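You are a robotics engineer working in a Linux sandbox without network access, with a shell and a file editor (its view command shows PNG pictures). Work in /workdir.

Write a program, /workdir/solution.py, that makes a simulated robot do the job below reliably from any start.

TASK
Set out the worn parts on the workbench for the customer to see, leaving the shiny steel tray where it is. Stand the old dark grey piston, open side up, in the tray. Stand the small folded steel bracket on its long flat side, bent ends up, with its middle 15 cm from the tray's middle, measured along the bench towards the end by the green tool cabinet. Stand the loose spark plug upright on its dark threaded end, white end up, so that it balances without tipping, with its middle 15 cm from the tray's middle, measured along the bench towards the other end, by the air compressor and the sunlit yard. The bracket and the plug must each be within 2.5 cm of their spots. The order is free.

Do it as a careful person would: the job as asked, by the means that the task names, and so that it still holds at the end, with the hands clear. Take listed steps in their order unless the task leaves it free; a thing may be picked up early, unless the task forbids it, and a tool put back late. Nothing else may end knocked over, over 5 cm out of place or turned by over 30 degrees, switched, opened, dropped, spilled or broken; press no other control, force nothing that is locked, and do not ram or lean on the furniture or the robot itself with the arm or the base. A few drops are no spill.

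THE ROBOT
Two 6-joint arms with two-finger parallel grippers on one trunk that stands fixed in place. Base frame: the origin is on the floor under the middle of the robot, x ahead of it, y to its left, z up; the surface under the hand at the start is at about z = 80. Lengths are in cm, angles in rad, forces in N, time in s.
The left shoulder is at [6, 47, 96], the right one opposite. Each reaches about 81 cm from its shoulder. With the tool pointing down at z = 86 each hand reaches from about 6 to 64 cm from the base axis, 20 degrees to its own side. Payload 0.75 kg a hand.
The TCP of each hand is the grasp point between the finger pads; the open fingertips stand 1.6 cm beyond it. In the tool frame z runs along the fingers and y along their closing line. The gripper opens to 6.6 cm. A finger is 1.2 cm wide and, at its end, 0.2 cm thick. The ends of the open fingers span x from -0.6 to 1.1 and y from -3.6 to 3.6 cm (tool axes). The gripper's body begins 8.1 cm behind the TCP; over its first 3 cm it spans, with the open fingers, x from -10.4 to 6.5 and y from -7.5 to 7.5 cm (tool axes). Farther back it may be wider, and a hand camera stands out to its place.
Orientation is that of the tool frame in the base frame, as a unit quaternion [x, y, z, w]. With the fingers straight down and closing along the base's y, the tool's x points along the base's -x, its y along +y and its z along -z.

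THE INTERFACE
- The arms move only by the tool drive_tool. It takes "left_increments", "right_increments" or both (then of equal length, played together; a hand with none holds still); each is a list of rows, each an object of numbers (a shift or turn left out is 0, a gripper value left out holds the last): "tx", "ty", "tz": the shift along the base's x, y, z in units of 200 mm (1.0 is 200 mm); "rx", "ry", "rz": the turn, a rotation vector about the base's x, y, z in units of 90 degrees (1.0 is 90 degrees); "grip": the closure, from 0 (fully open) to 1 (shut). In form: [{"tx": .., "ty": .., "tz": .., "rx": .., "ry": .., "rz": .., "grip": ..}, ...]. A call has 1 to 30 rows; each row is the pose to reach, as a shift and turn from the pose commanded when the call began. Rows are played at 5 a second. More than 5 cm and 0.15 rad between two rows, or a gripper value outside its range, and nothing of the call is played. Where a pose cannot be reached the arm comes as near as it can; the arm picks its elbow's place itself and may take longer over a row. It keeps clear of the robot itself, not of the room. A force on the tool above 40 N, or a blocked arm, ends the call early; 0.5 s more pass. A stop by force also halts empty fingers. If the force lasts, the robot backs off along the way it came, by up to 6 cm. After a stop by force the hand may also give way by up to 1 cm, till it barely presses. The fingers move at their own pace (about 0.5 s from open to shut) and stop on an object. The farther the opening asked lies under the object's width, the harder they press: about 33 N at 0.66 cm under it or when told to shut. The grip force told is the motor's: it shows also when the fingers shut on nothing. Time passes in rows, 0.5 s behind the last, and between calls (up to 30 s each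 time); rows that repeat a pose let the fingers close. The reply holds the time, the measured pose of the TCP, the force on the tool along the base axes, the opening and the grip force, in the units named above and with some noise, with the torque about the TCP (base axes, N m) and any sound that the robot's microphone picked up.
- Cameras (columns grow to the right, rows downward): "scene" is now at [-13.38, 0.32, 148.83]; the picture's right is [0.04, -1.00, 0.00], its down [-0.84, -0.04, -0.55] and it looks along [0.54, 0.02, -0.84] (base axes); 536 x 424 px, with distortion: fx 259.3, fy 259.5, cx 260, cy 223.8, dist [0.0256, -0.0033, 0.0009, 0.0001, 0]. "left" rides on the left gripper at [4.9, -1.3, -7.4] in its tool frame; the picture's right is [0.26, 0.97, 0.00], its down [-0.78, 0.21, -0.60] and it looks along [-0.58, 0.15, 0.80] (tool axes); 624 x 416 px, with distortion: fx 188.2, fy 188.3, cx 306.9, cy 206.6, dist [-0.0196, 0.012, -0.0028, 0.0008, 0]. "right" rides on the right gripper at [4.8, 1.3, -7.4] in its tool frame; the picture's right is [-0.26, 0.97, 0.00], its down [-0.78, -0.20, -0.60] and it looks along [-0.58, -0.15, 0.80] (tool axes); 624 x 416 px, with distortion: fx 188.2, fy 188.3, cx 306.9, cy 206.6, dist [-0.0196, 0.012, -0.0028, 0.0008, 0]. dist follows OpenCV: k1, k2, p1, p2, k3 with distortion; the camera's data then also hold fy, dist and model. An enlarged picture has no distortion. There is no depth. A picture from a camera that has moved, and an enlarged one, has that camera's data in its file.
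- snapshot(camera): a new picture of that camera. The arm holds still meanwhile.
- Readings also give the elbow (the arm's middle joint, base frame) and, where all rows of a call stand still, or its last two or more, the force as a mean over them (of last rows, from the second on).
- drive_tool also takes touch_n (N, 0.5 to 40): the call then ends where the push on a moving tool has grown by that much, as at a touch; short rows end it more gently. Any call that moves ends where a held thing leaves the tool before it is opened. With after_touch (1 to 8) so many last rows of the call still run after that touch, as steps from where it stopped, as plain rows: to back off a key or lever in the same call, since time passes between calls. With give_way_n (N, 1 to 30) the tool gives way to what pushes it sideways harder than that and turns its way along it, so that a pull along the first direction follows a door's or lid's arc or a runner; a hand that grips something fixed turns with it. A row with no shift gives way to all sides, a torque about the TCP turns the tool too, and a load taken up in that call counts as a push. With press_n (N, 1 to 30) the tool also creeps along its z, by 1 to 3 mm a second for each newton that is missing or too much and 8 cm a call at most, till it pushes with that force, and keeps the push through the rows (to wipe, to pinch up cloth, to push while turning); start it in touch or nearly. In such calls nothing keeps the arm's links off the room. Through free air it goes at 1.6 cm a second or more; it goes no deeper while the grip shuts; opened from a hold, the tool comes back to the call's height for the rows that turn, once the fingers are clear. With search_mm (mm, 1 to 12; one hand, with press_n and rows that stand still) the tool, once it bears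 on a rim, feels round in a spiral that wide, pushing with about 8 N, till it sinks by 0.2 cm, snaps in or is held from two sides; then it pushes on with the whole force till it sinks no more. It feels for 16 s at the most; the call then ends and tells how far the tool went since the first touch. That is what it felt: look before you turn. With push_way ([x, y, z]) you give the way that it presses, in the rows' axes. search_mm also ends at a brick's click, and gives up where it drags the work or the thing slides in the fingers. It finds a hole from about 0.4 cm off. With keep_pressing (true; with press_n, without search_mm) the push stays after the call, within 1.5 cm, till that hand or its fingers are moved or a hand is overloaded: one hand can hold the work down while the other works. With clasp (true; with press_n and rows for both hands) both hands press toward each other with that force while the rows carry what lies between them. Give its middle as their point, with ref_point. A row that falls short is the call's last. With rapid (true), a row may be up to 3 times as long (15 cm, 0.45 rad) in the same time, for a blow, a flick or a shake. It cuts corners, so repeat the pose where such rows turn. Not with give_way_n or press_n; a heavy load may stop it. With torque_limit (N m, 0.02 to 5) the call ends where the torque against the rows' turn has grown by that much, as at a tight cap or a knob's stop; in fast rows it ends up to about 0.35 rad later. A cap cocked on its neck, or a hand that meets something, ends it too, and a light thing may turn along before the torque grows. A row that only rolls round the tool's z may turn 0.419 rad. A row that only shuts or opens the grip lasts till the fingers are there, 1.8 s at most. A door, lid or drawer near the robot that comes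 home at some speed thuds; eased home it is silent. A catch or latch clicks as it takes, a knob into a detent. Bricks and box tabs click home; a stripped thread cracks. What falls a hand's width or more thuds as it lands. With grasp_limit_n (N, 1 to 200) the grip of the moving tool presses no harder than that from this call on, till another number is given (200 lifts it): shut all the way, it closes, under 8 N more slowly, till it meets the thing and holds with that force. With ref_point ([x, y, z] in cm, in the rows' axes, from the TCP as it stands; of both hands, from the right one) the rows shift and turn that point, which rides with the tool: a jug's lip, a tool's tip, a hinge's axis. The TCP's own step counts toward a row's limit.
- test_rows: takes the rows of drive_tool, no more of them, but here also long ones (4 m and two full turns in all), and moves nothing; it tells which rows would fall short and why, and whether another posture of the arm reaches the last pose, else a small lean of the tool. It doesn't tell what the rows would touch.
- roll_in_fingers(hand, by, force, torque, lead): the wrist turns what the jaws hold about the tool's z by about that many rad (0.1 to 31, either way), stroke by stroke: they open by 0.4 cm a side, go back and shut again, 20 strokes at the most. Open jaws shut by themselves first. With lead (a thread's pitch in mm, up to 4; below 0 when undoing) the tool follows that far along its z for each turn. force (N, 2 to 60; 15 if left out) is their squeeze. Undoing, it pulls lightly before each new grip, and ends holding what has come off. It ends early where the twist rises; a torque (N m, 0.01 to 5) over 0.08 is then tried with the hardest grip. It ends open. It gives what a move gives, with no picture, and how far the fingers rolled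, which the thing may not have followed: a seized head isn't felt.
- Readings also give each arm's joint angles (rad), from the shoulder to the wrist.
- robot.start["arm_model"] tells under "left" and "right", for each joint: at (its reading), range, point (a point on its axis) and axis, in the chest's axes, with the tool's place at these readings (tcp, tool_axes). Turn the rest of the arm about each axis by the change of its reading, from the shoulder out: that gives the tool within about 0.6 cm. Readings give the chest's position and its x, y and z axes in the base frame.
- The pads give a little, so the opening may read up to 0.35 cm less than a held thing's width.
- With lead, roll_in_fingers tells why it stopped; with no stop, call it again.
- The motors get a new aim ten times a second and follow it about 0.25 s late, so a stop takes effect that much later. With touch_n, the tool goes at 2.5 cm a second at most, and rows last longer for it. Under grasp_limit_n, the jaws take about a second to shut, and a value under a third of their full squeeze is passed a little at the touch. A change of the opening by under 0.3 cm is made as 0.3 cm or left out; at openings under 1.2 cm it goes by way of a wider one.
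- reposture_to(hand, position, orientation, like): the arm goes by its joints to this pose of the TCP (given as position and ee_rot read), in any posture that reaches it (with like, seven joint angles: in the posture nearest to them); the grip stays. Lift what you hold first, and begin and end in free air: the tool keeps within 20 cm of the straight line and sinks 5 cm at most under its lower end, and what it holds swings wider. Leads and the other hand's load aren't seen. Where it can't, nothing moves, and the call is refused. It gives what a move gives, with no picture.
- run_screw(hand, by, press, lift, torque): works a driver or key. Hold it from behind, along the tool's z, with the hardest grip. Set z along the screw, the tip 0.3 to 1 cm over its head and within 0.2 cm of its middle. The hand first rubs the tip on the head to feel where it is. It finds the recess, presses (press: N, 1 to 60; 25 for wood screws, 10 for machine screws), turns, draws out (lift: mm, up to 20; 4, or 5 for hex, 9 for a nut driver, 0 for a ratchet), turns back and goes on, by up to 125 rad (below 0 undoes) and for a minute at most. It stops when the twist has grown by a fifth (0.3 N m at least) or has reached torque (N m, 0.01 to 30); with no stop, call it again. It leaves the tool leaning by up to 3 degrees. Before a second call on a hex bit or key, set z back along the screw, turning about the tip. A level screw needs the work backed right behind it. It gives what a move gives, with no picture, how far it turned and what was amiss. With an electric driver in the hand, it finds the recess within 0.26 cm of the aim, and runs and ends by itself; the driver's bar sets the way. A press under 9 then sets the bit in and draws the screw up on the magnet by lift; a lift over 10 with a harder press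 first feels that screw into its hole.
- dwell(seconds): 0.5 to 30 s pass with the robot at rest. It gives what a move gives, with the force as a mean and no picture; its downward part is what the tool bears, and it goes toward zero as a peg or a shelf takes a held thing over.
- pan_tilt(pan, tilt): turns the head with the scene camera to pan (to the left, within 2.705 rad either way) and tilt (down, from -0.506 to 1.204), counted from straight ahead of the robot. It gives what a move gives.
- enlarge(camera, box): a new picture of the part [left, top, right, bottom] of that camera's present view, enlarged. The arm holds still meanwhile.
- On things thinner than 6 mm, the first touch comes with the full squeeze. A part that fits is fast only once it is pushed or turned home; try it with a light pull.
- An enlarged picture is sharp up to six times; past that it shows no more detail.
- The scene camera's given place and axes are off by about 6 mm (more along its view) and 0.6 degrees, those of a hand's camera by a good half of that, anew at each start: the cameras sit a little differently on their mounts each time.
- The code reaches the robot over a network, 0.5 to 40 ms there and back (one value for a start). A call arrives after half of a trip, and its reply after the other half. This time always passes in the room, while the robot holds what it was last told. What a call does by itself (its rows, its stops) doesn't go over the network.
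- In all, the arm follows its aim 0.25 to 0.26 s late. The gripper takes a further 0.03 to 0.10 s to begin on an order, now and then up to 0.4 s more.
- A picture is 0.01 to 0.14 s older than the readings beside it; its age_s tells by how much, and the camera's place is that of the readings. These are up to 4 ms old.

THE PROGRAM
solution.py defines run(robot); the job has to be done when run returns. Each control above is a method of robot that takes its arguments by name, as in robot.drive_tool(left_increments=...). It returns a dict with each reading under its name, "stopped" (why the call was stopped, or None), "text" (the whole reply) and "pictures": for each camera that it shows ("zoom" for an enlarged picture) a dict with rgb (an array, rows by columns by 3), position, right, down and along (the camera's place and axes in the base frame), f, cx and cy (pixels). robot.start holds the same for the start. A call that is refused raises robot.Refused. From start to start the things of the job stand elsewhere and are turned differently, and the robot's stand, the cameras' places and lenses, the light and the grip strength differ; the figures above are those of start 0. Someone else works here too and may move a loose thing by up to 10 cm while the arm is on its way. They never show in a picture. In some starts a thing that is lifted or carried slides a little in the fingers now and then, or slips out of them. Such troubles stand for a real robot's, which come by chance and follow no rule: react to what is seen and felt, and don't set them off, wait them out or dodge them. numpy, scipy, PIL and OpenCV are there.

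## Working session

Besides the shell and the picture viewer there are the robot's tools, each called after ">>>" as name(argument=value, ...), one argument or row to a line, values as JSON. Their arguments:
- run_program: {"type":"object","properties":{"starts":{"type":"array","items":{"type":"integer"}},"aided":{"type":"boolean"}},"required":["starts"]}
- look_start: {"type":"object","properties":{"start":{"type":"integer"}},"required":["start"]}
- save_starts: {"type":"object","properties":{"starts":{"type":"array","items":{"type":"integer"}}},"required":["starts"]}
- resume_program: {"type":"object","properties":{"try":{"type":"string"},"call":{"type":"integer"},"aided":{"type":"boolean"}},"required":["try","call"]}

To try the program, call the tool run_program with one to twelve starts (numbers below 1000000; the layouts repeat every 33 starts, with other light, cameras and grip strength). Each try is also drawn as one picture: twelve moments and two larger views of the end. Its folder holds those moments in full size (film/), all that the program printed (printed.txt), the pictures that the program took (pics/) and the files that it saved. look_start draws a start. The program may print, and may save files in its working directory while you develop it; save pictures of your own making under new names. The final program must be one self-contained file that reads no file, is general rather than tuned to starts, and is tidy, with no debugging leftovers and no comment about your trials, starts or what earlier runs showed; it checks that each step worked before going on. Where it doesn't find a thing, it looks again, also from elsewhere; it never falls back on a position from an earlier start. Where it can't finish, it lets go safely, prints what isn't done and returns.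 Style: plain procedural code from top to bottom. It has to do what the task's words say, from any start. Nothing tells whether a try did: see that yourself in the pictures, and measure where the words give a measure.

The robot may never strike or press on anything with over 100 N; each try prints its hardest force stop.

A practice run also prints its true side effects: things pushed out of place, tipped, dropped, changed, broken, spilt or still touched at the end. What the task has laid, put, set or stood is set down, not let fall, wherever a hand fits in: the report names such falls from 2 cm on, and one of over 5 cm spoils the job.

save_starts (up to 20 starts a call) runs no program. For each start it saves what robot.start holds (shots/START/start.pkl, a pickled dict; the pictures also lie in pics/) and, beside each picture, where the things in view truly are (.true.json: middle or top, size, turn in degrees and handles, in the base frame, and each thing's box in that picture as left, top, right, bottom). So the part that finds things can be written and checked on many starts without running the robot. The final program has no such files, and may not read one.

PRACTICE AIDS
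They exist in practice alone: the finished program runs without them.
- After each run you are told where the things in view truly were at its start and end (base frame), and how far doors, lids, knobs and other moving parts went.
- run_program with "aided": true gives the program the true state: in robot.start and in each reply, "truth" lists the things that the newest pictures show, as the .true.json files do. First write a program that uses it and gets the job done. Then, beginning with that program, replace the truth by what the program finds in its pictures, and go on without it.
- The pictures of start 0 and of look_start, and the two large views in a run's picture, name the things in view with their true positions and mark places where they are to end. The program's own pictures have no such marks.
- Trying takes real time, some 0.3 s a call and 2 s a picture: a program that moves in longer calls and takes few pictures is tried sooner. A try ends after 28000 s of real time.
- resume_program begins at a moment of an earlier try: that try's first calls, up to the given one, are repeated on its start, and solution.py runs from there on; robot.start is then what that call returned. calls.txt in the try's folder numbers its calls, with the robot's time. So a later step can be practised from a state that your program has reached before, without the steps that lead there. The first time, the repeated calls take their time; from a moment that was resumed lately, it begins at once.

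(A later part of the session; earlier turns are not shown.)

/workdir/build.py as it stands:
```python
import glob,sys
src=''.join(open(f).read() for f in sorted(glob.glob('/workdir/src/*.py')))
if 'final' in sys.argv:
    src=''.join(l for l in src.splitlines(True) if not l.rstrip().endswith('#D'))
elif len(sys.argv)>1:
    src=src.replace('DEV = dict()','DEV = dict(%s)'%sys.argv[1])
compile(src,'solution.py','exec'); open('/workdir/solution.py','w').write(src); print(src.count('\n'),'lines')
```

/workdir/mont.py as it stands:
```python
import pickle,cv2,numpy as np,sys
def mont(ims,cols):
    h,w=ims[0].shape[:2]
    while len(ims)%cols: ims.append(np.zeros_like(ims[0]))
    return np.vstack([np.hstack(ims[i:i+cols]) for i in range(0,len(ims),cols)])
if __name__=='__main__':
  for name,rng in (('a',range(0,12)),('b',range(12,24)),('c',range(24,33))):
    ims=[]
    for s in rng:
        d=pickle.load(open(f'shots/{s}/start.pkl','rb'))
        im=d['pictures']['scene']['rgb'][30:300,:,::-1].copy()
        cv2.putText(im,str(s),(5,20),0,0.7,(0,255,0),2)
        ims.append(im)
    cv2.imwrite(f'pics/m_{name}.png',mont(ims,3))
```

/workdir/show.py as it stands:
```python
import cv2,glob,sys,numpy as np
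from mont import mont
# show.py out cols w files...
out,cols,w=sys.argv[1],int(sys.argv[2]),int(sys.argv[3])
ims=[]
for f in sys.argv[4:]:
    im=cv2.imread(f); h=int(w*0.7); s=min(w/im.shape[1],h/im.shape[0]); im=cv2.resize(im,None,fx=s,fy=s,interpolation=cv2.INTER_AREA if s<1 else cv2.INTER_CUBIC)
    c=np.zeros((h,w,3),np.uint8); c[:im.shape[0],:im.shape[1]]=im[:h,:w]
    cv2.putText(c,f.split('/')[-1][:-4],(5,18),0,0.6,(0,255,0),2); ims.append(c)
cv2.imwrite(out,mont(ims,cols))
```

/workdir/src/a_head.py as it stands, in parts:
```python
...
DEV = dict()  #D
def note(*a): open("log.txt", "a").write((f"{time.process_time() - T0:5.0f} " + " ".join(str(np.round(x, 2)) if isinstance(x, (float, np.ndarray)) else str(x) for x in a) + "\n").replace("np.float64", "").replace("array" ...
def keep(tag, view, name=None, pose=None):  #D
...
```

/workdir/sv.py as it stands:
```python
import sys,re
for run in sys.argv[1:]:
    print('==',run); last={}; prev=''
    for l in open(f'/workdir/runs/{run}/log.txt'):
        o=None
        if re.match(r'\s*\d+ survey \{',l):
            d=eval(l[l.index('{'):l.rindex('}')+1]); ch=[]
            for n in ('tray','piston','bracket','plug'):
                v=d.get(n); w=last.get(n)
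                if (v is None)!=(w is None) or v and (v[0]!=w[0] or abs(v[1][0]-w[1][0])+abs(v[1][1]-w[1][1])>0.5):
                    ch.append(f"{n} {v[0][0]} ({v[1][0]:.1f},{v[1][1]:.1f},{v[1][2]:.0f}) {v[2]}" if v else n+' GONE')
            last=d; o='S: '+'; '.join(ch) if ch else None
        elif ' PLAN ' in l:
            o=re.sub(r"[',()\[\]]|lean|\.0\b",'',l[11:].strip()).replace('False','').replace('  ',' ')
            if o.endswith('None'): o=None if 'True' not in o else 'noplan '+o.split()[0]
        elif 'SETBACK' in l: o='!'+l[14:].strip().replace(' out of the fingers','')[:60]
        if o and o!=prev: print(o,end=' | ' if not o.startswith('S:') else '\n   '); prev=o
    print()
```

```bash
cd /workdir && python sv.py $(ls runs | tail -3)
```

```text
== 022_start90
S: tray u (62.9,5.3,-0) 0.84; piston i (36.1,2.4,0) 0.57; bracket u (34.3,20.9,90) 0.8; plug l (36.4,-8.3,0) 0.7
   piston left lying 38 12 210 50 40 5.52 | S: piston l (37.9,11.8,209) 0.71
   piston left up 62.9 5.3 345 40 50 3.21 | S: piston u (62.7,5.1,345) 0.74
   bracket left up 62.9 20.3 135 20 20 1.18 | S: bracket u (63.0,20.1,135) 0.67
   plug right up 62.9 -9.7 75 20 70 3.13 | S: plug u (63.0,-9.8,255) 0.58
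   
== 023_start88
S: tray u (54.2,-9.3,3) 0.84; piston u (49.1,-19.5,0) 0.5; bracket u (34.9,13.2,90) 0.81; plug l (36.1,-14.8,-0) 0.7
   piston right up 54.2 -9.3 225 20 20 1.28 | S: tray u (54.4,-8.7,3) 0.87; piston u (52.7,-10.6,225) 0.73
   bracket left up 54.3 6.3 120 20 20 1.14 | S: bracket u (54.1,6.6,119) 0.74
   plug right up 54.6 -23.7 90 20 70 2.38 | S: plug u (54.6,-23.6,270) 0.57
   
== 024_start89
S: tray u (56.2,-7.2,-0) 0.79; bracket u (50.6,9.5,97) 0.78; plug l (36.1,-18.1,-1) 0.69
   bracket left up 56.3 7.8 120 25 25 0.84 | S: bracket u (56.5,7.7,123) 0.74
   plug right up 56.1 -22.2 75 30 60 1.74 | plug right up 56.1 -22.2 75 62 45 0.4 | !(held) the plug does not stand plumb | S: plug u (56.0,-22.0,75) 0.58
   
```

```bash
cd /workdir && cp -r src src_v4 && python build.py
```

```text
1105 lines
```

>>> run_program(
  starts=[94,101],
)

```text
start 94: the program ran to its end; ended at 270 s after 255 calls; force stops 1, the hardest at 40 N; side effects: none; picture: runs/025_start94/film.png
truly, at the start (base frame, cm): old piston middle [24.7, 0.6, 81.8], turned 50.0 degrees; bolt dish top [58.8, 1.8, 80.4], turned -90.0 degrees; steel bracket middle [25.5, 12.0, 81.0], turned -90.0 degrees; workbench top [73.0, 17.5, 80.0], turned -90.0 degrees; old spark plug middle [36.4, -13.0, 80.8], turned -90.0 degrees; parts tray middle [58.8, 1.8, 81.2], turned -90.0 degrees; right bench drawer middle [38.9, -7.5, 67.0], slid to 0.0 (shut 0.0, open 34.0)
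truly, at the end (base frame, cm): old piston middle [58.6, 2.2, 82.2], turned 128.0 degrees; bolt dish top [58.8, 1.8, 80.4], turned -90.0 degrees; steel bracket middle [58.7, 16.9, 81.0], turned -45.0 degrees; workbench top [73.0, 17.5, 80.0], turned -90.0 degrees; old spark plug middle [58.8, -13.2, 83.3], turned 45.0 degrees; left bench drawer middle [38.9, 45.5, 67.0], slid to 0.0 (shut 0.0, open 34.0)
truly, parts that move: right bench drawer slides from 0 (shut) to 340 (open) mm: 0 at the start, 0 to 0 on the way, 0 at the end; left bench drawer slides from 0 (shut) to 340 (open) mm: 0 at the start, 0 to 0 on the way, 0 at the end
the left arm was stopped: stopped in row 1 (left hand): the force on the tool passed i
All three parts stand on their spots.

start 101: the program ran to its end; ended at 289 s after 259 calls; force stops 0; side effects: none; picture: runs/025_start101/film.png
truly, at the start (base frame, cm): old piston middle [44.0, 8.1, 81.8], turned 87.0 degrees; bolt dish top [52.6, -10.4, 80.4], turned -90.0 degrees; steel bracket middle [24.4, 11.4, 81.0], turned -90.0 degrees; workbench top [73.0, 17.5, 80.0], turned -90.0 degrees; old spark plug middle [36.4, -13.0, 80.8], turned -90.0 degrees; parts tray middle [52.6, -10.4, 81.2], turned -90.0 degrees; right bench drawer middle [38.9, -7.5, 67.0], slid to 0.0 (shut 0.0, open 34.0)
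truly, at the end (base frame, cm): old piston middle [52.7, -10.4, 82.2], turned 37.0 degrees; bolt dish top [52.6, -10.4, 80.4], turned -90.0 degrees; steel bracket middle [52.4, 4.8, 81.0], turned -43.0 degrees; workbench top [73.0, 17.5, 80.0], turned -90.0 degrees; old spark plug middle [52.7, -25.7, 83.3], turned 61.0 degrees; left bench drawer middle [38.9, 45.5, 67.0], slid to 0.0 (shut 0.0, open 34.0)
truly, parts that move: right bench drawer slides from 0 (shut) to 340 (open) mm: 0 at the start, 0 to 0 on the way, 0 at the end; left bench drawer slides from 0 (shut) to 340 (open) mm: 0 at the start, 0 to 0 on the way, 0 at the end
the piston slipped out of the fingers
All three parts stand on their spots.
```

```bash
cd /workdir && python sv.py $(ls runs | tail -2); sed 's/np.float64//g' runs/*5_start94/log.txt | grep -B8 -A3 "stopped in" | cut -c7-200 | head -30
```

```text
== 025_start101
S: tray u (51.2,-10.1,-0) 0.83; piston u (42.9,8.1,0) 0.74; bracket u (23.8,11.4,90) 0.79; plug l (35.4,-12.6,-0) 0.68
   piston right up 51.2 -10.1 180 30 30 1.94 | !the piston slipped | S: piston u (42.6,7.8,225) 0.71
   piston right up 51.2 -10.1 165 40 40 1.94 | S: piston u (51.3,-10.0,345) 0.75
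   bracket left up 51.3 5 135 10 10 1.29 | S: bracket u (51.2,4.8,137) 0.74
   plug right up 51.2 -25.1 90 20 70 2.6 | S: plug u (51.3,-25.1,90) 0.58
   
== 025_start94
S: tray u (58.4,2.5,-0) 0.88; piston u (24.6,1.0,0) 0.72; bracket u (25.4,12.5,91) 0.81; plug l (36.3,-12.4,0) 0.69
   piston left up 58.4 2.5 120 40 40 2.55 | !the left arm was stopped: stopped in row 1 (left hand): the  | S: piston u (58.3,3.0,120) 0.75
   bracket left up 58.3 17.5 135 10 10 1.03 | S: bracket u (58.3,17.7,136) 0.71
   plug right up 58.5 -12.5 75 25 65 2.11 | S: plug u (58.7,-12.5,255) 0.57
   
  settle 3 [ 0.01 -0.11  0.21 -0.24  0.02 -0.09]
   drive l 1 [ 0.   0.  -0.5  0.   0.   0. ] -> [58.54  2.41 82.83] w 4.94 F [-25.7, 17.2, 4.5]   []
   drive l 1 [ 0.   0.  -0.2  0.   0.   0. ] -> [58.61  2.37 82.89] w 4.94 F [-11.9, 7.1, 3.5]   []
  lowered 0.24
   drive l 5 [0. 0. 0. 0. 0. 0.] -> [58.66  2.36 82.9 ] w 6.59 F [-12.3, 8.6, 3.7]   []
 travel left 31 [58.66  2.36 91.89] [ 22.  42. 108.] min x 22.0
   drive l 4 [0.   0.   8.99 0.   0.   0.  ] -> [58.63  2.39 88.68] w 6.59 F [-2.3, 2.2, -8.3]   []
   drive l 2 [ 0.03 -0.03  3.21  0.    0.    0.  ] -> [58.9   2.2  93.18] w 6.59 F [-14.2, 10.8, -7.0]   []
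   drive l 1 [-0.24  0.16 -1.29  0.    0.    0.  ] -> [58.7   2.45 91.26] w 6.59 F [-22.9, 17.3, -4.8]  stopped in row 1 (left hand): the force on the tool passed its limit at 40 N (the readings
SETBACK the left arm was stopped: stopped in row 1 (left hand): the force on the tool passed i
 travel left 30 [58.7   2.45 92.21] [ 22.  42. 108.] min x 22.0
   drive l 1 [-0.    0.    0.95  0.    0.    0.  ] -> [58.58  2.54 91.48] w 6.59 F [-18.2, 13.8, -5.7]   []
  settle 1 [ 0.12 -0.09  0.73 -0.31 -0.49  0.14]
```

```bash
cd /workdir && python build.py 'drop=["piston"]*2+["bracket"]*2+["plug"]*5'
```

```text
1105 lines
```

>>> run_program(
  starts=[104,105,106,107,108,109],
)

```text
start 104: the program ran to its end; ended at 796 s after 718 calls; force stops 0; side effects: none; picture: runs/026_start104/film.png
truly, at the start (base frame, cm): old piston middle [26.0, -14.8, 81.8], turned 105.0 degrees; bolt dish top [50.2, -6.7, 80.4], turned -90.0 degrees; steel bracket middle [40.5, 17.2, 81.0], turned -90.0 degrees; workbench top [73.0, 12.5, 80.0], turned -90.0 degrees; old spark plug middle [36.4, -18.0, 80.8], turned -90.0 degrees; parts tray middle [50.2, -6.7, 81.2], turned -90.0 degrees
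truly, at the end (base frame, cm): old piston middle [50.2, -6.4, 82.2], turned -75.0 degrees; bolt dish top [50.3, -6.5, 80.4], turned -90.0 degrees; steel bracket middle [50.2, 8.6, 81.0], turned -59.0 degrees; workbench top [73.0, 12.5, 80.0], turned -90.0 degrees; old spark plug middle [50.1, -21.3, 83.3], turned 8.0 degrees; left bench drawer middle [38.9, 40.5, 67.0], slid to 0.0 (shut 0.0, open 34.0)
truly, parts that move: left bench drawer slides from 0 (shut) to 340 (open) mm: 0 at the start, 0 to 0 on the way, 0 at the end; right bench drawer slides from 0 (shut) to 340 (open) mm: 0 at the start, 0 to 0 on the way, 0 at the end
the piston slipped out of the fingers
the piston slipped out of the fingers
the piston slipped out of the fingers
the bracket slipped out of the fingers
the bracket slipped out of the fingers
the plug slipped out of the fingers
the plug slipped out of the fingers
the plug slipped out of the fingers
the plug slipped out of the fingers
the plug slipped out of the fingers
the plug slipped out of the fingers
All three parts stand on their spots.

start 105: the program ran to its end; ended at 672 s after 623 calls; force stops 0; side effects: none; picture: runs/026_start105/film.png
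truly, at the start (base frame, cm): old piston middle [38.6, -7.8, 81.8], turned 4.0 degrees; bolt dish top [57.9, 5.6, 80.4], turned -90.0 degrees; steel bracket middle [29.4, 13.5, 81.0], turned -90.0 degrees; workbench top [78.0, 17.5, 80.0], turned -90.0 degrees; old spark plug middle [41.4, -13.0, 80.8], turned -90.0 degrees; parts tray middle [57.9, 5.6, 81.2], turned -90.0 degrees; right bench drawer middle [43.9, -7.5, 67.0], slid to 0.0 (shut 0.0, open 34.0)
truly, at the end (base frame, cm): old piston middle [57.5, 5.8, 82.2], turned 89.0 degrees; bolt dish top [57.9, 5.6, 80.4], turned -90.0 degrees; steel bracket middle [57.8, 20.4, 81.0], turned -44.0 degrees; workbench top [78.0, 17.5, 80.0], turned -90.0 degrees; old spark plug middle [58.0, -9.3, 83.3], turned 43.0 degrees
truly, parts that move: right bench drawer slides from 0 (shut) to 340 (open) mm: 0 at the start, 0 to 0 on the way, 0 at the end; left bench drawer slides from 0 (shut) to 340 (open) mm: 0 at the start, 0 to 0 on the way, 0 at the end
the piston slipped out of the fingers
the piston slipped out of the fingers
the bracket slipped out of the fingers
the bracket slipped out of the fingers
the plug slipped out of the fingers
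the plug slipped out of the fingers
the plug slipped out of the fingers
the plug slipped out of the fingers
the plug slipped out of the fingers
All three parts stand on their spots.

start 106: the program ran to its end; ended at 971 s after 807 calls; force stops 0; side effects: none; picture: runs/026_start106/film.png
truly, at the start (base frame, cm): old piston middle [47.0, -11.9, 81.8], turned -153.0 degrees; bolt dish top [61.5, -9.5, 80.4], turned -90.0 degrees; steel bracket middle [36.4, 8.3, 81.0], turned -90.0 degrees; workbench top [73.0, 7.5, 80.0], turned -90.0 degrees; old spark plug middle [36.4, -23.0, 80.8], turned -90.0 degrees; parts tray middle [61.5, -9.5, 81.2], turned -90.0 degrees; spark plug middle [65.0, 37.0, 91.2], turned -90.0 degrees; right bench drawer middle [38.9, -17.5, 67.0], slid to 0.0 (shut 0.0, open 34.0)
truly, at the end (base frame, cm): old piston middle [61.5, -9.3, 82.2], turned 57.0 degrees; bolt dish top [61.5, -9.5, 80.4], turned -90.0 degrees; steel bracket middle [61.8, 5.6, 81.0], turned -45.0 degrees; workbench top [73.0, 7.5, 80.0], turned -90.0 degrees; old spark plug middle [61.3, -24.4, 83.3], turned 151.0 degrees; left bench drawer middle [38.9, 35.5, 67.0], slid to 0.0 (shut 0.0, open 34.0)
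truly, parts that move: right bench drawer slides from 0 (shut) to 340 (open) mm: 0 at the start, 0 to 0 on the way, 0 at the end; left bench drawer slides from 0 (shut) to 340 (open) mm: 0 at the start, 0 to 0 on the way, 0 at the end
the piston slipped out of the fingers
the piston slipped out of the fingers
the piston slipped out of the fingers
the left hand did not get where it should
the bracket slipped out of the fingers
the bracket slipped out of the fingers
the plug slipped out of the fingers
the plug slipped out of the fingers
the plug slipped out of the fingers
the bracket slipped out of the fingers
the plug slipped out of the fingers
the plug slipped out of the fingers
the plug slipped out of the fingers
All three parts stand on their spots.

start 107: the program ran to its end; ended at 884 s after 768 calls; force stops 0; side effects: none; picture: runs/026_start107/film.png
truly, at the start (base frame, cm): old piston middle [27.5, 12.0, 81.8], turned -98.0 degrees; bolt dish top [48.0, 5.0, 80.4], turned -90.0 degrees; steel bracket middle [39.8, 15.2, 81.0], turned -90.0 degrees; workbench top [73.0, 17.5, 80.0], turned -90.0 degrees; old spark plug middle [36.4, -13.0, 80.8], turned -90.0 degrees; parts tray middle [48.0, 5.0, 81.2], turned -90.0 degrees; right bench drawer middle [38.9, -7.5, 67.0], slid to 0.0 (shut 0.0, open 34.0)
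truly, at the end (base frame, cm): old piston middle [47.8, 5.0, 82.2], turned -36.0 degrees; bolt dish top [48.0, 5.0, 80.4], turned -90.0 degrees; steel bracket middle [48.1, 19.6, 81.0], turned -105.0 degrees; workbench top [73.0, 17.5, 80.0], turned -90.0 degrees; old spark plug middle [48.3, -9.9, 83.3], turned -167.0 degrees
truly, parts that move: right bench drawer slides from 0 (shut) to 340 (open) mm: 0 at the start, 0 to 0 on the way, 0 at the end; left bench drawer slides from 0 (shut) to 340 (open) mm: 0 at the start, 0 to 0 on the way, 0 at the end
the piston slipped out of the fingers
the piston is not as expected
the piston slipped out of the fingers
the bracket slipped out of the fingers
the bracket slipped out of the fingers
the plug slipped out of the fingers
the plug slipped out of the fingers
the plug slipped out of the fingers
the piston slipped out of the fingers
the plug slipped out of the fingers
the plug slipped out of the fingers
the plug slipped out of the fingers
the plug could not be made out in the fingers
the plug could not be made out in the fingers
the plug could not be made out in the fingers
the plug could not be made out in the fingers
the plug could not be made out in the fingers
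All three parts stand on their spots.

start 108: the program ran to its end; ended at 829 s after 787 calls; force stops 0; side effects: none; picture: runs/026_start108/film.png
truly, at the start (base frame, cm): old piston middle [33.2, -5.6, 81.8], turned -25.0 degrees; bolt dish top [53.0, -13.8, 80.4], turned -90.0 degrees; steel bracket middle [32.3, 4.7, 81.0], turned -90.0 degrees; workbench top [78.0, 12.5, 80.0], turned -90.0 degrees; old spark plug middle [41.4, -18.0, 80.8], turned -90.0 degrees; parts tray middle [53.0, -13.8, 81.2], turned -90.0 degrees; right bench drawer middle [43.9, -12.5, 67.0], slid to 0.0 (shut 0.0, open 34.0)
truly, at the end (base frame, cm): old piston middle [52.7, -14.1, 82.2], turned -88.0 degrees; bolt dish top [53.0, -13.8, 80.4], turned -90.0 degrees; steel bracket middle [52.9, 1.0, 81.0], turned -60.0 degrees; workbench top [78.0, 12.5, 80.0], turned -90.0 degrees; old spark plug middle [52.8, -28.7, 83.3], turned -138.0 degrees
truly, parts that move: right bench drawer slides from 0 (shut) to 340 (open) mm: 0 at the start, 0 to 0 on the way, 0 at the end; left bench drawer slides from 0 (shut) to 340 (open) mm: 0 at the start, 0 to 0 on the way, 0 at the end
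the piston slipped out of the fingers
the piston slipped out of the fingers
the piston is not as expected
the bracket slipped out of the fingers
the bracket is not as expected
the bracket slipped out of the fingers
the plug slipped out of the fingers
the plug slipped out of the fingers
the plug slipped out of the fingers
the piston is not as expected
the plug slipped out of the fingers
the plug slipped out of the fingers
All three parts stand on their spots.

start 109: the program ran to its end; ended at 654 s after 609 calls; force stops 0; side effects: none; picture: runs/026_start109/film.png
truly, at the start (base frame, cm): old piston middle [34.2, 0.0, 81.8], turned -115.0 degrees; bolt dish top [53.8, -1.7, 80.4], turned -90.0 degrees; steel bracket middle [43.8, 8.7, 81.0], turned -90.0 degrees; workbench top [78.0, 22.5, 80.0], turned -90.0 degrees; old spark plug middle [41.4, -8.0, 80.8], turned -90.0 degrees; parts tray middle [53.8, -1.7, 81.2], turned -90.0 degrees; right bench drawer middle [43.9, -2.5, 67.0], slid to 0.0 (shut 0.0, open 34.0)
truly, at the end (base frame, cm): old piston middle [53.6, -1.7, 82.2], turned -124.0 degrees; bolt dish top [53.8, -1.7, 80.4], turned -90.0 degrees; steel bracket middle [53.8, 13.2, 81.0], turned -45.0 degrees; workbench top [78.0, 22.5, 80.0], turned -90.0 degrees; old spark plug middle [53.8, -16.8, 83.3], turned -173.0 degrees
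truly, parts that move: right bench drawer slides from 0 (shut) to 340 (open) mm: 0 at the start, 0 to 0 on the way, 0 at the end; left bench drawer slides from 0 (shut) to 340 (open) mm: 0 at the start, 0 to 0 on the way, 0 at the end
the piston slipped out of the fingers
the piston slipped out of the fingers
the bracket slipped out of the fingers
the bracket slipped out of the fingers
the plug slipped out of the fingers
the plug slipped out of the fingers
the plug slipped out of the fingers
the plug slipped out of the fingers
the plug slipped out of the fingers
All three parts stand on their spots.
```

```bash
cd /workdir; python sv.py $(ls runs | tail -6) | cut -c1-170 | sed 's/ right / R /;s/ left / L /'
```

```text
== 026_start104
S: tray u (50.2,-6.9,-1) 0.89; piston u (25.8,-14.9,0) 0.78; bracket u (40.9,17.1,90) 0.79; plug l (36.4,-18.2,-1) 0.68
   piston R up 50.2 -6.9 210 20 20 1.22 | !the piston slipped | S: piston u (29.9,-13.1,165) 0.72
   piston R up 50.2 -6.9 240 20 20 1.17 | !the piston slipped | S: piston u (41.1,-14.0,0) 0.66
   piston R up 50.2 -6.9 210 20 20 1.32 | !the piston slipped | S: piston u (51.2,-2.9,0) 0.75
   bracket L up 50.4 8.3 120 15 15 0.6 | !the bracket slipped | S: bracket u (47.9,10.4,112) 0.75
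   bracket L up 50.4 8.3 120 15 15 0.45 | !the bracket slipped | bracket left up 50.4 8.3 120 15 15 0.75 | S: bracket u (50.5,8.6,122) 0.74
   plug R up 50.2 -21.7 90 30 60 1.94 | !the plug slipped | S: plug l (36.2,-8.7,8) 0.7
   plug R up 50.2 -21.7 90 20 70 3.57 | !the plug slipped | S: plug l (33.5,-6.4,36) 0.66
   plug R lying 35 -18 120 5 5 1.84 | !the plug slipped | S: plug l (34.0,-12.9,90) 0.62
   piston True R up 50.3 -6.7 255 30 30 3.01 | S: piston u (50.3,-6.6,255) 0.7
   plug R up 50.2 -21.7 90 25 65 2.2 | !the plug slipped | S: plug l (35.0,-9.5,152) 0.57
   plug R up 50.2 -21.7 75 35 55 1.44 | !the plug slipped | S: plug l (28.9,-17.4,145) 0.58
   plug R up 50.2 -21.7 75 40 50 1.69 | !the plug slipped | S: plug l (38.8,-22.4,237) 0.59
   plug R up 50.2 -21.7 90 20 70 4.04 | S: plug u (50.2,-21.6,270) 0.58
   
== 026_start105
S: tray u (57.6,5.8,-0) 0.87; piston u (38.1,-7.7,0) 0.77; bracket u (28.9,13.8,90) 0.8; plug l (41.0,-13.0,0) 0.69
   piston L up 57.6 5.8 150 30 30 2.15 | !the piston slipped | S: piston u (44.1,5.1,0) 0.71
   piston L up 57.6 5.8 150 30 30 1.82 | !the piston slipped | S: piston u (42.2,14.9,0) 0.8
   piston L up 57.6 5.8 135 30 30 1.85 | S: piston u (57.3,6.1,135) 0.74
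   bracket L up 57.5 20.8 135 10 10 0.74 | !the bracket slipped | S: bracket u (29.7,13.9,80) 0.81
   bracket L up 57.5 20.8 105 25 25 0.91 | !the bracket slipped | S: bracket u (29.2,13.9,88) 0.8
   bracket L up 57.5 20.8 135 10 10 1.02 | S: bracket u (57.5,20.9,137) 0.68
   plug R up 57.7 -9.2 75 20 70 2.93 | !the plug slipped | S: plug l (58.6,-9.9,1) 0.72
   plug R lying 35 -6 330 35 35 3.47 | !the plug slipped | S: plug l (61.2,-21.7,27) 0.67
   plug R lying 35 -6 150 20 20 2.83 | !the plug slipped | S: plug l (34.9,-6.6,137) 0.59
   plug R up 57.7 -9.2 75 30 60 1.57 | !the plug slipped | S: plug l (37.5,5.3,115) 0.62
   plug L lying 35 -6 150 15 15 2.63 | !the plug slipped | S: plug l (34.9,-2.5,140) 0.59
   plug R up 57.7 -9.2 75 30 60 2.38 | S: plug u (57.9,-9.2,255) 0.59
   
== 026_start106
S: tray u (62.0,-9.1,1) 0.88; piston u (47.7,-11.7,0) 0.79; bracket u (37.0,8.2,91) 0.81; plug l (37.2,-22.9,-0) 0.68
   piston R up 62 -9.1 195 40 40 2.18 | !the piston slipped | piston right up 62 -9.1 240 40 40 2.2 | !the piston slipped | S: piston l (52.5,-5.5,208) 0.71
   piston R up 61.9 -9.1 0 35 55 4.31 | !the piston slipped | S: piston u (53.9,-20.6,0) 0.81
   bracket L up 61.8 5.9 135 30 30 1.88 | !the left hand did not get where it should | S: bracket u (44.5,8.5,75) 0.8
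   bracket L up 61.8 5.9 120 40 40 1.69 | !the bracket slipped | S: bracket u (48.4,7.9,105) 0.77
   bracket L up 61.8 5.9 135 30 30 2.01 | !the bracket slipped | plug R up 62.1 -24.1 75 25 65 1.83 | !the plug slipped | plug right up 62.1 -24.1 75 25 65 2.13 | 
   plug R up 62.1 -24.1 75 20 70 2.14 | !the plug slipped | S: plug l (42.0,-28.2,50) 0.6
   piston R up 62 -9.1 195 40 40 2.37 | S: piston u (62.1,-9.0,195) 0.74
   bracket L up 61.8 5.9 135 30 30 2.3 | !the bracket slipped | S: bracket u (57.6,6.5,128) 0.74
   bracket L up 61.8 5.9 135 30 30 1.76 | S: bracket u (62.3,5.9,136) 0.69
   plug R up 62.1 -24.1 75 25 65 1.66 | !the plug slipped | S: plug l (44.5,-18.6,110) 0.56
   plug R up 62.1 -24.1 75 30 60 1.56 | !the plug slipped | S: plug l (48.5,-15.0,286) 0.65
   plug R up 62.1 -24.1 75 35 55 1.43 | !the plug slipped | S: plug l (58.5,-22.8,30) 0.65
   plug R lying 35 -18 120 20 20 2.12 | S: plug l (35.5,-17.9,120) 0.59
   plug R up 62.1 -24.1 75 35 55 1.55 | S: plug u (62.1,-24.0,255) 0.57
   
== 026_start107
S: tray u (48.8,4.7,1) 0.85; piston u (27.8,11.7,0) 0.74; bracket u (40.4,15.0,91) 0.78; plug l (37.1,-13.7,-0) 0.68
   piston L up 48.7 4.7 150 20 20 1.21 | !the piston slipped | S: piston u (32.1,10.8,15) 0.77
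   piston L up 48.7 4.7 120 20 20 1.18 | !the piston is not as expected | S: piston u (31.8,1.9,0) 0.71
   piston L up 48.7 4.7 150 20 20 1.12 | !the piston slipped | S: piston u (24.6,0.3,0) 0.69
   bracket L up 48.5 19.7 105 0 0 0.27 | !the bracket slipped | S: bracket u (41.6,15.0,76) 0.8
   bracket L up 48.5 19.7 90 10 10 0.3 | !the bracket slipped | S: bracket u (43.8,21.1,94) 0.78
   bracket L up 48.5 19.7 75 10 10 0.5 | S: bracket u (48.8,19.6,76) 0.78
   plug R up 48.9 -10.3 90 25 65 2.2 | !the plug slipped | S: plug l (36.8,-6.4,46) 0.63
   plug R lying 41 -12 150 5 5 1.87 | !the plug slipped | S: plug l (37.0,-7.3,53) 0.62
   plug L up 48.9 -10.3 285 40 50 4.82 | !the plug slipped | S: plug l (38.1,-6.4,53) 0.61
   piston L up 48.7 4.7 180 30 30 1.18 | !the piston slipped | S: piston u (29.7,1.7,180) 0.75
   piston L up 48.7 4.7 120 20 20 1.24 | S: piston u (48.6,4.8,300) 0.78
   plug R lying 32 -3 150 10 10 2.3 | !the plug slipped | S: plug l (36.0,-5.8,88) 0.62
   plug L up 48.9 -10.3 285 40 50 3.58 | !the plug slipped | plug left up 48.9 -10.3 285 40 50 3.9 | !the plug slipped | S: plug u (46.1,-9.5,0) 0.55
   plug R up 48.9 -10.3 255 20 20 0.39 | plug right up 48.9 -10.3 255 22 20 0.18 | !(held) the plug could not be made out in the fingers | plug right up 48.9 -10.3 25
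   
== 026_start108
S: tray u (54.2,-13.2,-0) 0.89; piston u (34.4,-5.0,0) 0.79; bracket u (33.7,5.3,90) 0.8; plug l (42.7,-17.4,0) 0.69
   piston R up 54.2 -13.2 195 20 20 0.99 | !the piston slipped | S: piston u (35.0,-6.7,0) 0.76
   piston R up 54.2 -13.2 240 20 20 1.01 | !the piston slipped | S: piston l (53.0,-12.3,-7) 0.76
   piston R lying 35 -12 300 30 30 3.23 | !the piston is not as expected | bracket L up 54.3 1.8 135 20 20 1.46 | !the bracket slipped | S: bracket u (45.8,3.1,108
   bracket L up 54.3 1.8 120 25 25 1.21 | !the bracket is not as expected | S: bracket u (50.7,0.6,112) 0.77
   bracket L up 54.3 1.8 120 25 25 1.58 | !the bracket slipped | S: bracket u (51.2,0.3,108) 0.75
   plug R up 54.2 -28.2 90 20 70 2.93 | !the plug slipped | S: plug u (49.9,-24.4,0) 0.55
   plug R up 54.2 -28.2 240 10 10 0.19 | !the plug slipped | S: plug l (53.3,-27.6,302) 0.7
   plug R up 54.2 -28.2 75 30 60 2.16 | !the plug slipped | S: plug l (51.4,-25.6,345) 0.7
   piston R lying 35 -12 300 30 30 3.53 | !the piston is not as expected | piston right lying 35 -12 300 25 25 3.73 | S: piston l (35.1,-11.9,303) 0.72
   piston R up 54.2 -13.2 345 40 50 1.76 | S: piston u (54.1,-13.5,165) 0.74
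   bracket L up 54.3 1.8 120 30 30 1.96 | S: bracket u (54.4,1.7,121) 0.75
   plug R lying 35 -24 330 5 5 1.88 | !the plug slipped | S: plug l (46.7,-23.2,340) 0.71
   plug R lying 35 -24 330 5 5 2.07 | !the plug slipped | S: plug l (45.8,-22.9,340) 0.71
   plug R lying 35 -24 300 15 15 2.07 | S: plug l (35.0,-23.9,300) 0.68
   plug R up 54.2 -28.2 75 35 55 1.79 | S: plug u (54.2,-28.1,255) 0.57
   
== 026_start109
S: tray u (53.4,-0.3,-0) 0.87; piston u (34.0,1.5,0) 0.71; bracket u (43.8,10.1,90) 0.79; plug l (41.2,-6.5,-0) 0.7
   piston R up 53.4 -0.3 195 40 40 1.96 | !the piston slipped | S: piston u (41.1,0.8,0) 0.69
   piston L up 53.4 -0.3 165 40 40 2.04 | !the piston slipped | S: piston l (33.0,0.6,55) 0.56
   piston L up 53.4 -0.3 345 35 55 2.52 | S: piston u (53.3,-0.3,345) 0.69
   bracket L up 53.5 14.7 120 15 15 0.43 | !the bracket slipped | S: bracket u (47.0,16.4,110) 0.75
   bracket L up 53.5 14.7 120 10 10 0.45 | !the bracket slipped | S: bracket u (46.4,15.8,121) 0.74
   bracket L up 53.5 14.7 135 10 10 0.74 | S: bracket u (53.6,14.7,136) 0.75
   plug R lying 35 -12 330 15 15 1.79 | !the plug slipped | plug right lying 35 -12 330 20 20 1.89 | !the plug slipped | S: plug l (38.6,-8.6,345) 0.71
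   plug R up 53.4 -15.3 90 25 65 2.52 | !the plug slipped | S: plug l (38.3,-5.7,356) 0.72
   plug R lying 38 -12 300 5 5 2.14 | !the plug slipped | S: plug l (43.1,-4.6,310) 0.69
   plug R lying 35 -12 300 10 10 2.29 | !the plug slipped | S: plug l (33.5,-12.9,321) 0.69
   plug R up 53.4 -15.3 90 35 55 1.41 | S: plug u (53.5,-15.3,270) 0.57
   
```

```bash
cd /workdir && sed 's/np.float64//g' runs/026_start107/log.txt | grep "measure" | tail -10 | cut -c7-160; sed 's/np.float64//g' runs/026_start108/log.txt | grep "seen piston" | cut -c7-100; N=$(ls runs/026_start107/k*near.png | sort -V | tail -1); F=$(ls runs/026_start107/k*far.png | sort -V| tail -1); python show.py /tmp/v.png 4 300 $N $F $(ls runs/026_start108/k*seen_piston.png | sort -V | sed -n '5,10p'); ls runs/026_start108/k*seen_piston.png | sort -V | tr '\n' ' '
```

```text
  measure first [-0.08 -0.15  0.13] [-2.34 -0.61] -0.39 [0.58 0.26]
  measure [-0.14 -0.28  0.21] [-0.6  -1.31] -0.61 [0.58 0.27] at [ 49.19 -10.64  83.12] tilt [-3.04 -0.78]
  measure first [-0.   -0.03  0.05] [-3.61  0.76] 0.17 [0.56 0.27]
  measure [-0.16 -0.34  0.23] [ 0.34 -1.73] -0.69 [0.59 0.28] at [ 49.1  -10.56  83.55] tilt [-3.   -1.18]
  measure first [-0.03 -0.08  0.08] [-3.4   0.27] -0.24 [0.58 0.27]
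  measure [-0.21 -0.45  0.29] [ 1.41 -1.98] -1.59 [0.59 0.26] at [ 49.18 -10.64  83.75] tilt [-3.35 -2.58]
  measure first [-0.12 -0.26  0.18] [-0.35 -0.98] -0.53 [0.59 0.27]
  measure [-0.12 -0.26  0.18] [-0.35 -0.98] -0.53 [0.59 0.27] at [ 49.16 -10.53  83.67] tilt [-2.78 -0.3 ]
  measure first [-0.03 -0.11  0.09] [-3.24  0.66] -0.21 [0.57 0.27]
  measure [-0.18 -0.42  0.28] [ 0.72 -1.5 ] -1.41 [0.59 0.27] at [ 48.99 -10.65  83.8 ] tilt [-2.66 -1.85]
  seen piston [0.08 0.02 0.  ] 0.73
  seen piston [ 0.   -0.04  0.  ] 0.8
  seen piston [ 0.16 -0.08  0.  ] 0.71
  seen piston [-0.02  0.04  0.  ] 0.76
  seen piston [-0.64 -0.08  5.69] 0.28
  seen piston [-0.64 -0.14  6.66] 0.28
  seen piston [ 0.04  0.08 -0.54] 0.75
  seen piston [-0.   -0.04 -0.31] 0.79
  seen piston [ 0.15 -0.05  0.12] 0.63
  seen piston [ 0.01 -0.03 -0.03] 0.64
runs/026_start108/k05_seen_piston.png runs/026_start108/k06_seen_piston.png runs/026_start108/k11_seen_piston.png runs/026_start108/k12_seen_piston.png runs/026_start108/k17_seen_piston.png runs/026_start108/k57_seen_piston.png runs/026_start108/k62_seen_piston.png runs/026_start108/k63_seen_piston.png runs/026_start108/k68_seen_piston.png runs/026_start108/k69_seen_piston.png 
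```

View /tmp/v.png

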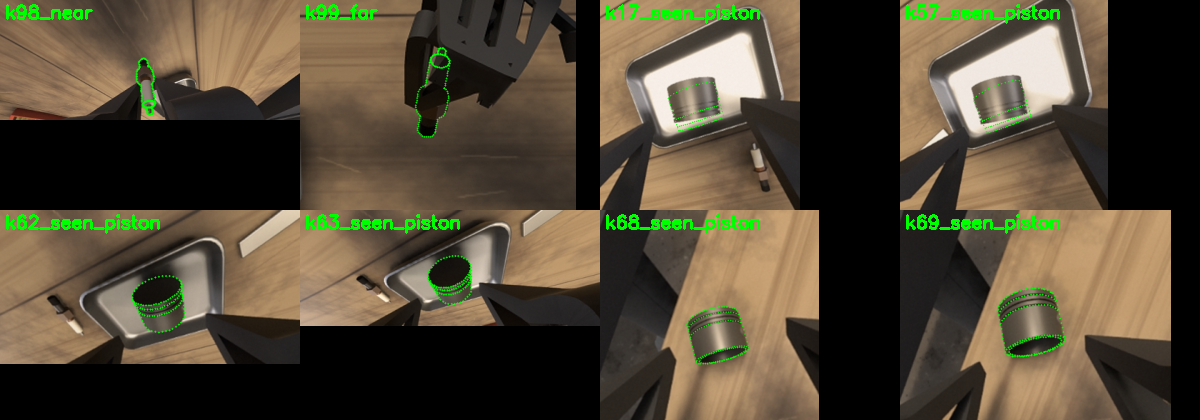

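```bash
cd /workdir && sed 's/np.float64//g' runs/023_start88/log.txt | sed -n '/PLAN piston/,/PLAN bracket/p' | grep -v "   off\| expected\|search\|settle" | sed -n '/seen piston/,/lowered/p' | cut -c7-140 | head -48; ls runs/023_start88/pics | grep png | sed -n '10,24p' | tr '\n' ' '
```

```text
  seen piston [-1.13  1.8   0.  ] 0.64
   drive r 2 [-0.51  2.41 -1.5  -0.85 -1.52  0.61] -> [ 48.31 -20.41  87.53] w 6.6 F [-13.3, -7.5, 2.4]   []
   drive r 1 [-0.35  1.49 -1.08  0.    0.    0.  ] -> [ 47.9  -19.02  86.42] w 6.6 F [-13.1, -8.4, 1.3]   []
  locate (194, 205) change [ 0.03 -0.22  0.12 -0.11  0.04 -0.15]
  seen piston [ 0.1  -0.31  0.  ] 0.53
   drive r 1 [ 0.12  0.56 -1.5   0.    0.    0.  ] -> [ 48.08 -18.71  84.97] w 6.6 F [-13.0, -8.6, 3.2]   []
   drive r 1 [-0.02  0.23 -0.58  0.    0.    0.  ] -> [ 48.12 -18.49  84.42] w 6.6 F [-13.1, -8.9, 3.7]   []
   drive r 1 [-0.05  0.72 -1.5   0.    0.    0.  ] -> [ 48.07 -17.85  83.05] w 6.6 F [-11.2, -7.6, 4.1]   []
   drive r 1 [-0.01  0.12 -0.21  0.    0.    0.  ] -> [ 48.15 -17.74  82.97] w 6.6 F [-13.4, -9.9, 5.5]   []
   drive r 1 [-0.09  0.01 -0.63 -0.4  -0.74  0.26] -> [ 48.42 -17.49  82.9 ] w 6.6 F [-1.4, -3.1, 9.1]   []
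   drive r 1 [-0.36 -0.24 -0.56  0.    0.    0.  ] -> [ 48.48 -17.47  82.81] w 6.53 F [7.8, 3.0, 14.8]   []
   drive r 1 [-0.42 -0.26 -0.47 -1.01  1.17  0.08] -> [ 47.96 -17.79  81.87] w 6.6 F [6.0, 1.1, 8.4]   []
   drive r 1 [0.1  0.06 0.47 0.   0.   0.  ] -> [ 47.87 -17.87  81.89] w 6.6 F [-3.2, -3.7, 4.1]   []
   drive r 1 [0.19 0.14 0.45 0.   0.   0.  ] -> [ 47.59 -17.93  81.95] w 6.6 F [-12.8, -8.1, 1.2]   []
   drive r 1 [ 0.47  0.2   0.39  0.92 -1.38  0.26] -> [ 47.81 -17.75  82.01] w 6.6 F [-7.3, -4.7, 1.0]   []
   drive r 1 [0.25 0.02 0.33 0.   0.   0.  ] -> [ 48.11 -17.53  82.43] w 6.6 F [-14.2, -7.3, 1.9]   []
   drive r 1 [-0.05 -0.2  -0.09  0.    0.    0.  ] -> [ 48.2  -17.63  82.47] w 6.6 F [3.0, 2.5, 2.9]   []
   drive r 1 [-0.14 -0.1  -0.13  0.    0.    0.  ] -> [ 48.13 -17.78  82.28] w 6.6 F [6.7, 3.7, 3.3]   []
  at pick [-0.07  0.05  0.06  0.16 -0.2  -0.46]
   drive r 5 [0. 0. 0. 0. 0. 0.] -> [ 48.12 -17.78  82.27] w 4.9 F [1.3, -0.3, 1.4]   []
 travel right 13 [ 48.12 -17.78  87.88] [54.4  -9.16 87.93] min x 48.12
   drive r 3 [-0.   -0.    5.61  0.    0.    0.  ] -> [ 47.72 -18.07  85.72] w 4.9 F [-0.4, 0.1, -9.8]   []
   drive r 1 [0.4  0.29 2.16 0.   0.   0.  ] -> [ 48.17 -17.79  87.83] w 4.9 F [-0.4, -0.2, -8.8]   []
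   drive r 3 [  1.16   1.9    0.08  -0.9   -1.01 -10.63] -> [ 49.6  -15.8   89.71] w 4.86 F [-13.2, -9.1, -2.1]   []
   drive r 3 [  1.19   1.96  -1.79  -1.25   2.16 -10.96] -> [ 50.82 -13.79  88.31] w 4.86 F [-17.1, -13.2, -1.4]   []
  locate (202, 229) change [-0.05 -0.1  -0.2  -1.38  0.84  0.41]
   drive r 3 [  1.76   2.3   -0.13   1.3   -1.35 -11.86] -> [ 52.51 -11.54  87.9 ] w 4.86 F [-18.4, -15.0, -1.5]   []
   drive r 3 [  1.9    2.38   0.03   2.24  -1.69 -11.71] -> [54.49 -9.19 87.82] w 4.9 F [-21.0, -18.3, -2.2]   []
  locate (175, 182) change [-0.07 -0.14 -0.07 -1.08  0.61  0.11]
  locate (168, 174) change [ 0.12  0.1  -0.   -0.01 -0.16 -0.39]
   drive r 1 [-0.07  0.05 -1.5   0.86 -0.23  0.2 ] -> [54.64 -8.94 86.73] w 4.9 F [3.4, 1.7, 4.2]   []
   drive r 1 [-0.17 -0.16 -1.5   0.    0.    0.  ] -> [54.36 -9.16 85.03] w 4.9 F [4.8, 3.7, 4.4]   []
   drive r 1 [ 0.04  0.   -0.35  0.    0.    0.  ] -> [54.38 -9.15 84.82] w 4.9 F [2.1, 3.5, 5.1]   []
  locate (102, 106) change [-0.04 -0.01 -0.    0.04 -0.16 -0.21]
   drive r 1 [ 0.1   0.05 -1.31  0.    0.    0.  ] -> [54.46 -9.11 83.55] w 4.9 F [0.1, 0.3, 4.0]   []
   drive r 1 [ 0.   0.  -0.5  0.   0.   0. ] -> [54.46 -9.09 83.01] w 4.9 F [0.8, 1.2, 5.0]   []
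   drive r 1 [ 0.    0.   -0.33  0.    0.    0.  ] -> [54.52 -9.09 82.65] w 4.9 F [2.9, 2.3, 4.9]   []
   drive r 1 [ 0.   0.  -0.2  0.   0.   0. ] -> [54.54 -9.07 82.62] w 4.9 F [5.7, 4.8, 7.6]   []
   drive r 1 [ 0.   0.  -0.2  0.   0.   0. ] -> [54.6  -8.97 82.52] w 4.9 F [12.1, 11.0, 7.5]   []
   drive r 1 [0.  0.  0.4 0.  0.  0. ] -> [54.61 -8.96 82.45] w 4.86 F [5.0, 3.9, 3.3]   []
  lowered -0.23
086_zoom.png 087_zoom.png 088_zoom.png 094_zoom.png 101_right.png 104_right.png 125_right.png 129_right.png 130_right.png 134_right.png 153_scene.png 154_zoom.png 155_zoom.png 156_zoom.png 157_zoom.png 
```

```bash
cd /workdir && sed 's/np.float64//g' runs/023_start88/log.txt | sed -n '/lowered/,/survey {/p' | grep -v "   off\| expected\|search\|settle" | cut -c7-140 | head -9; P=runs/023_start88/pics; python show.py /tmp/v.png 3 430 $P/101_right.png $P/104_right.png $P/125_right.png $P/130_right.png $P/134_right.png $P/158_zoom.png; grep -c . runs/017_start88/log.txt; sed 's/np.float64//g' runs/017_start88/log.txt | grep -m1 -A3 DROP | cut -c7-140
```

```text
  lowered -0.23
   drive r 5 [0. 0. 0. 0. 0. 0.] -> [54.4  -9.06 82.24] w 6.56 F [10.9, 8.3, 4.2]   []
 travel right 28 [54.4  -9.06 91.86] [ 22. -42. 108.] min x 22.0
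   drive r 4 [0.   0.   9.61 0.   0.   0.  ] -> [54.22 -9.24 89.07] w 6.56 F [0.1, 0.2, -8.2]   []
   drive r 2 [0.18 0.18 2.78 0.   0.   0.  ] -> [54.56 -8.96 93.28] w 6.56 F [-11.9, -9.1, -6.5]   []
   drive r 1 [-0.16 -0.1  -1.43  0.    0.    0.  ] -> [54.48 -9.05 91.35] w 6.56 F [23.0, 19.3, 2.2]   []
   drive r 7 [-10.53  -9.73   0.71  -8.44  11.48  -2.37] -> [ 44.14 -18.6   92.86] w 6.56 F [14.9, 11.6, -0.8]   []
   drive r 7 [-8.63 -8.23  0.27 -5.61  7.45 -3.28] -> [ 35.56 -26.68  93.87] w 6.56 F [13.0, 10.3, -0.6]   []
   drive r 6 [-6.66 -6.8   5.3  -1.84  1.51 -4.58] -> [ 28.98 -33.45  99.86] w 6.56 F [10.7, 7.7, 1.3]   []
1716
DROP
   drive r 4 [ 6.14  1.33 -1.79  2.54 -2.92 -3.68] -> [54.17 -9.11 88.17] w 5.61 F [-16.1, -16.1, 0.1]   []
   drive r 5 [0. 0. 0. 0. 0. 0.] -> [54.26 -9.08 88.21] w 0.0 F [-14.3, -15.3, 0.5]   []
SETBACK the piston slipped out of the fingers
```

View /tmp/v.png

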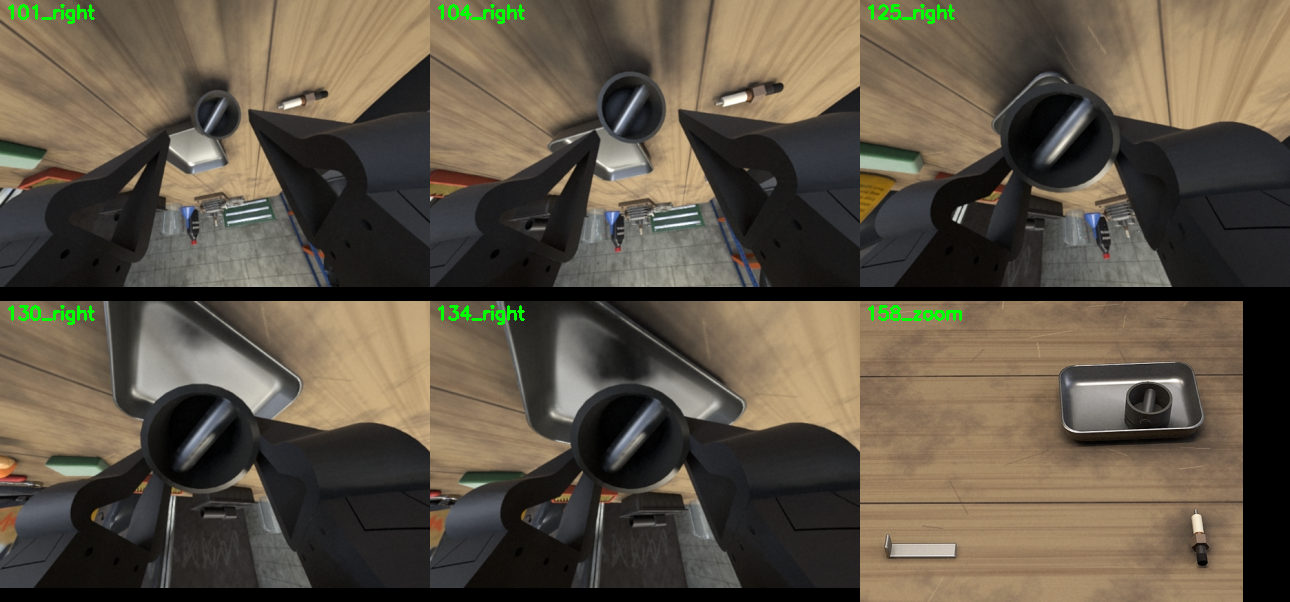

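```bash
cd /workdir && sed -n '1,2p;112,128p' runs/023_start88/calls.txt | tr '\n' ';'; cp solution.py /tmp/sol_keep.py; cat > solution.py <<'EOF'
def run(robot):
    r = robot.dwell(seconds=1.0)
    print(r["right_position"], r["right_grip_width"])
    robot.snapshot(camera="right")
EOF
```

```text
1 1.8 s drive_tool;2 3.6 s drive_tool;112 161.7 s snapshot;113 163.3 s drive_tool;114 164.0 s drive_tool;115 164.7 s drive_tool;116 164.7 s snapshot;117 166.4 s drive_tool;118 167.1 s drive_tool;119 167.8 s drive_tool;120 168.5 s drive_tool;121 169.4 s drive_tool;122 170.2 s drive_tool;123 171.9 s drive_tool;124 173.2 s drive_tool;125 174.2 s drive_tool;126 174.9 s drive_tool;127 176.8 s drive_tool;128 178.7 s drive_tool;
```

>>> resume_program(
  try="023_start88",
  call=122,
)

```text
start 88: the program ran to its end; ended at 172 s after 2 calls; force stops 0; side effects: old piston is still touched; picture: runs/027_start88/film.png
truly, at the start (base frame, cm): old piston middle [42.6, 1.0, 81.8], turned 123.0 degrees; bolt dish top [54.5, -7.4, 80.4], turned -90.0 degrees; steel bracket middle [35.1, 15.2, 81.0], turned -90.0 degrees; workbench top [73.0, 17.5, 80.0], turned -90.0 degrees; old spark plug middle [36.4, -13.0, 80.8], turned -90.0 degrees; parts tray middle [54.5, -7.4, 81.2], turned -90.0 degrees; right bench drawer middle [38.9, -7.5, 67.0], slid to 0.0 (shut 0.0, open 34.0)
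truly, at the end (base frame, cm): old piston middle [53.7, -8.3, 83.2], turned -14.0 degrees; bolt dish top [55.0, -6.9, 80.4], turned -87.0 degrees; steel bracket middle [35.1, 15.2, 81.0], turned -90.0 degrees; workbench top [73.0, 17.5, 80.0], turned -90.0 degrees; old spark plug middle [36.4, -13.0, 80.8], turned -90.0 degrees; parts tray middle [55.0, -6.9, 81.2], turned -87.0 degrees; right bench drawer middle [38.9, -7.5, 67.0], slid to 0.0 (shut 0.0, open 34.0); scouring pad middle [80.0, -20.0, 81.0]; new air filter middle [86.0, -5.0, 81.0], turned -82.0 degrees; carburettor cleaner can middle [93.0, -20.0, 89.5], turned -90.0 degrees; wire brush middle [76.0, -39.0, 82.0], turned -88.0 degrees; cross screwdriver middle [83.0, -39.0, 81.5], turned -90.0 degrees; air box lid middle [88.0, 18.0, 87.1], turned -90.0 degrees; air filter box middle [88.0, 20.0, 82.5], turned -90.0 degrees
truly, parts that move: right bench drawer slides from 0 (shut) to 340 (open) mm: 0 at the start, 0 to 0 on the way, 0 at the end
[54.83, -6.73, 82.54] 4.86
```

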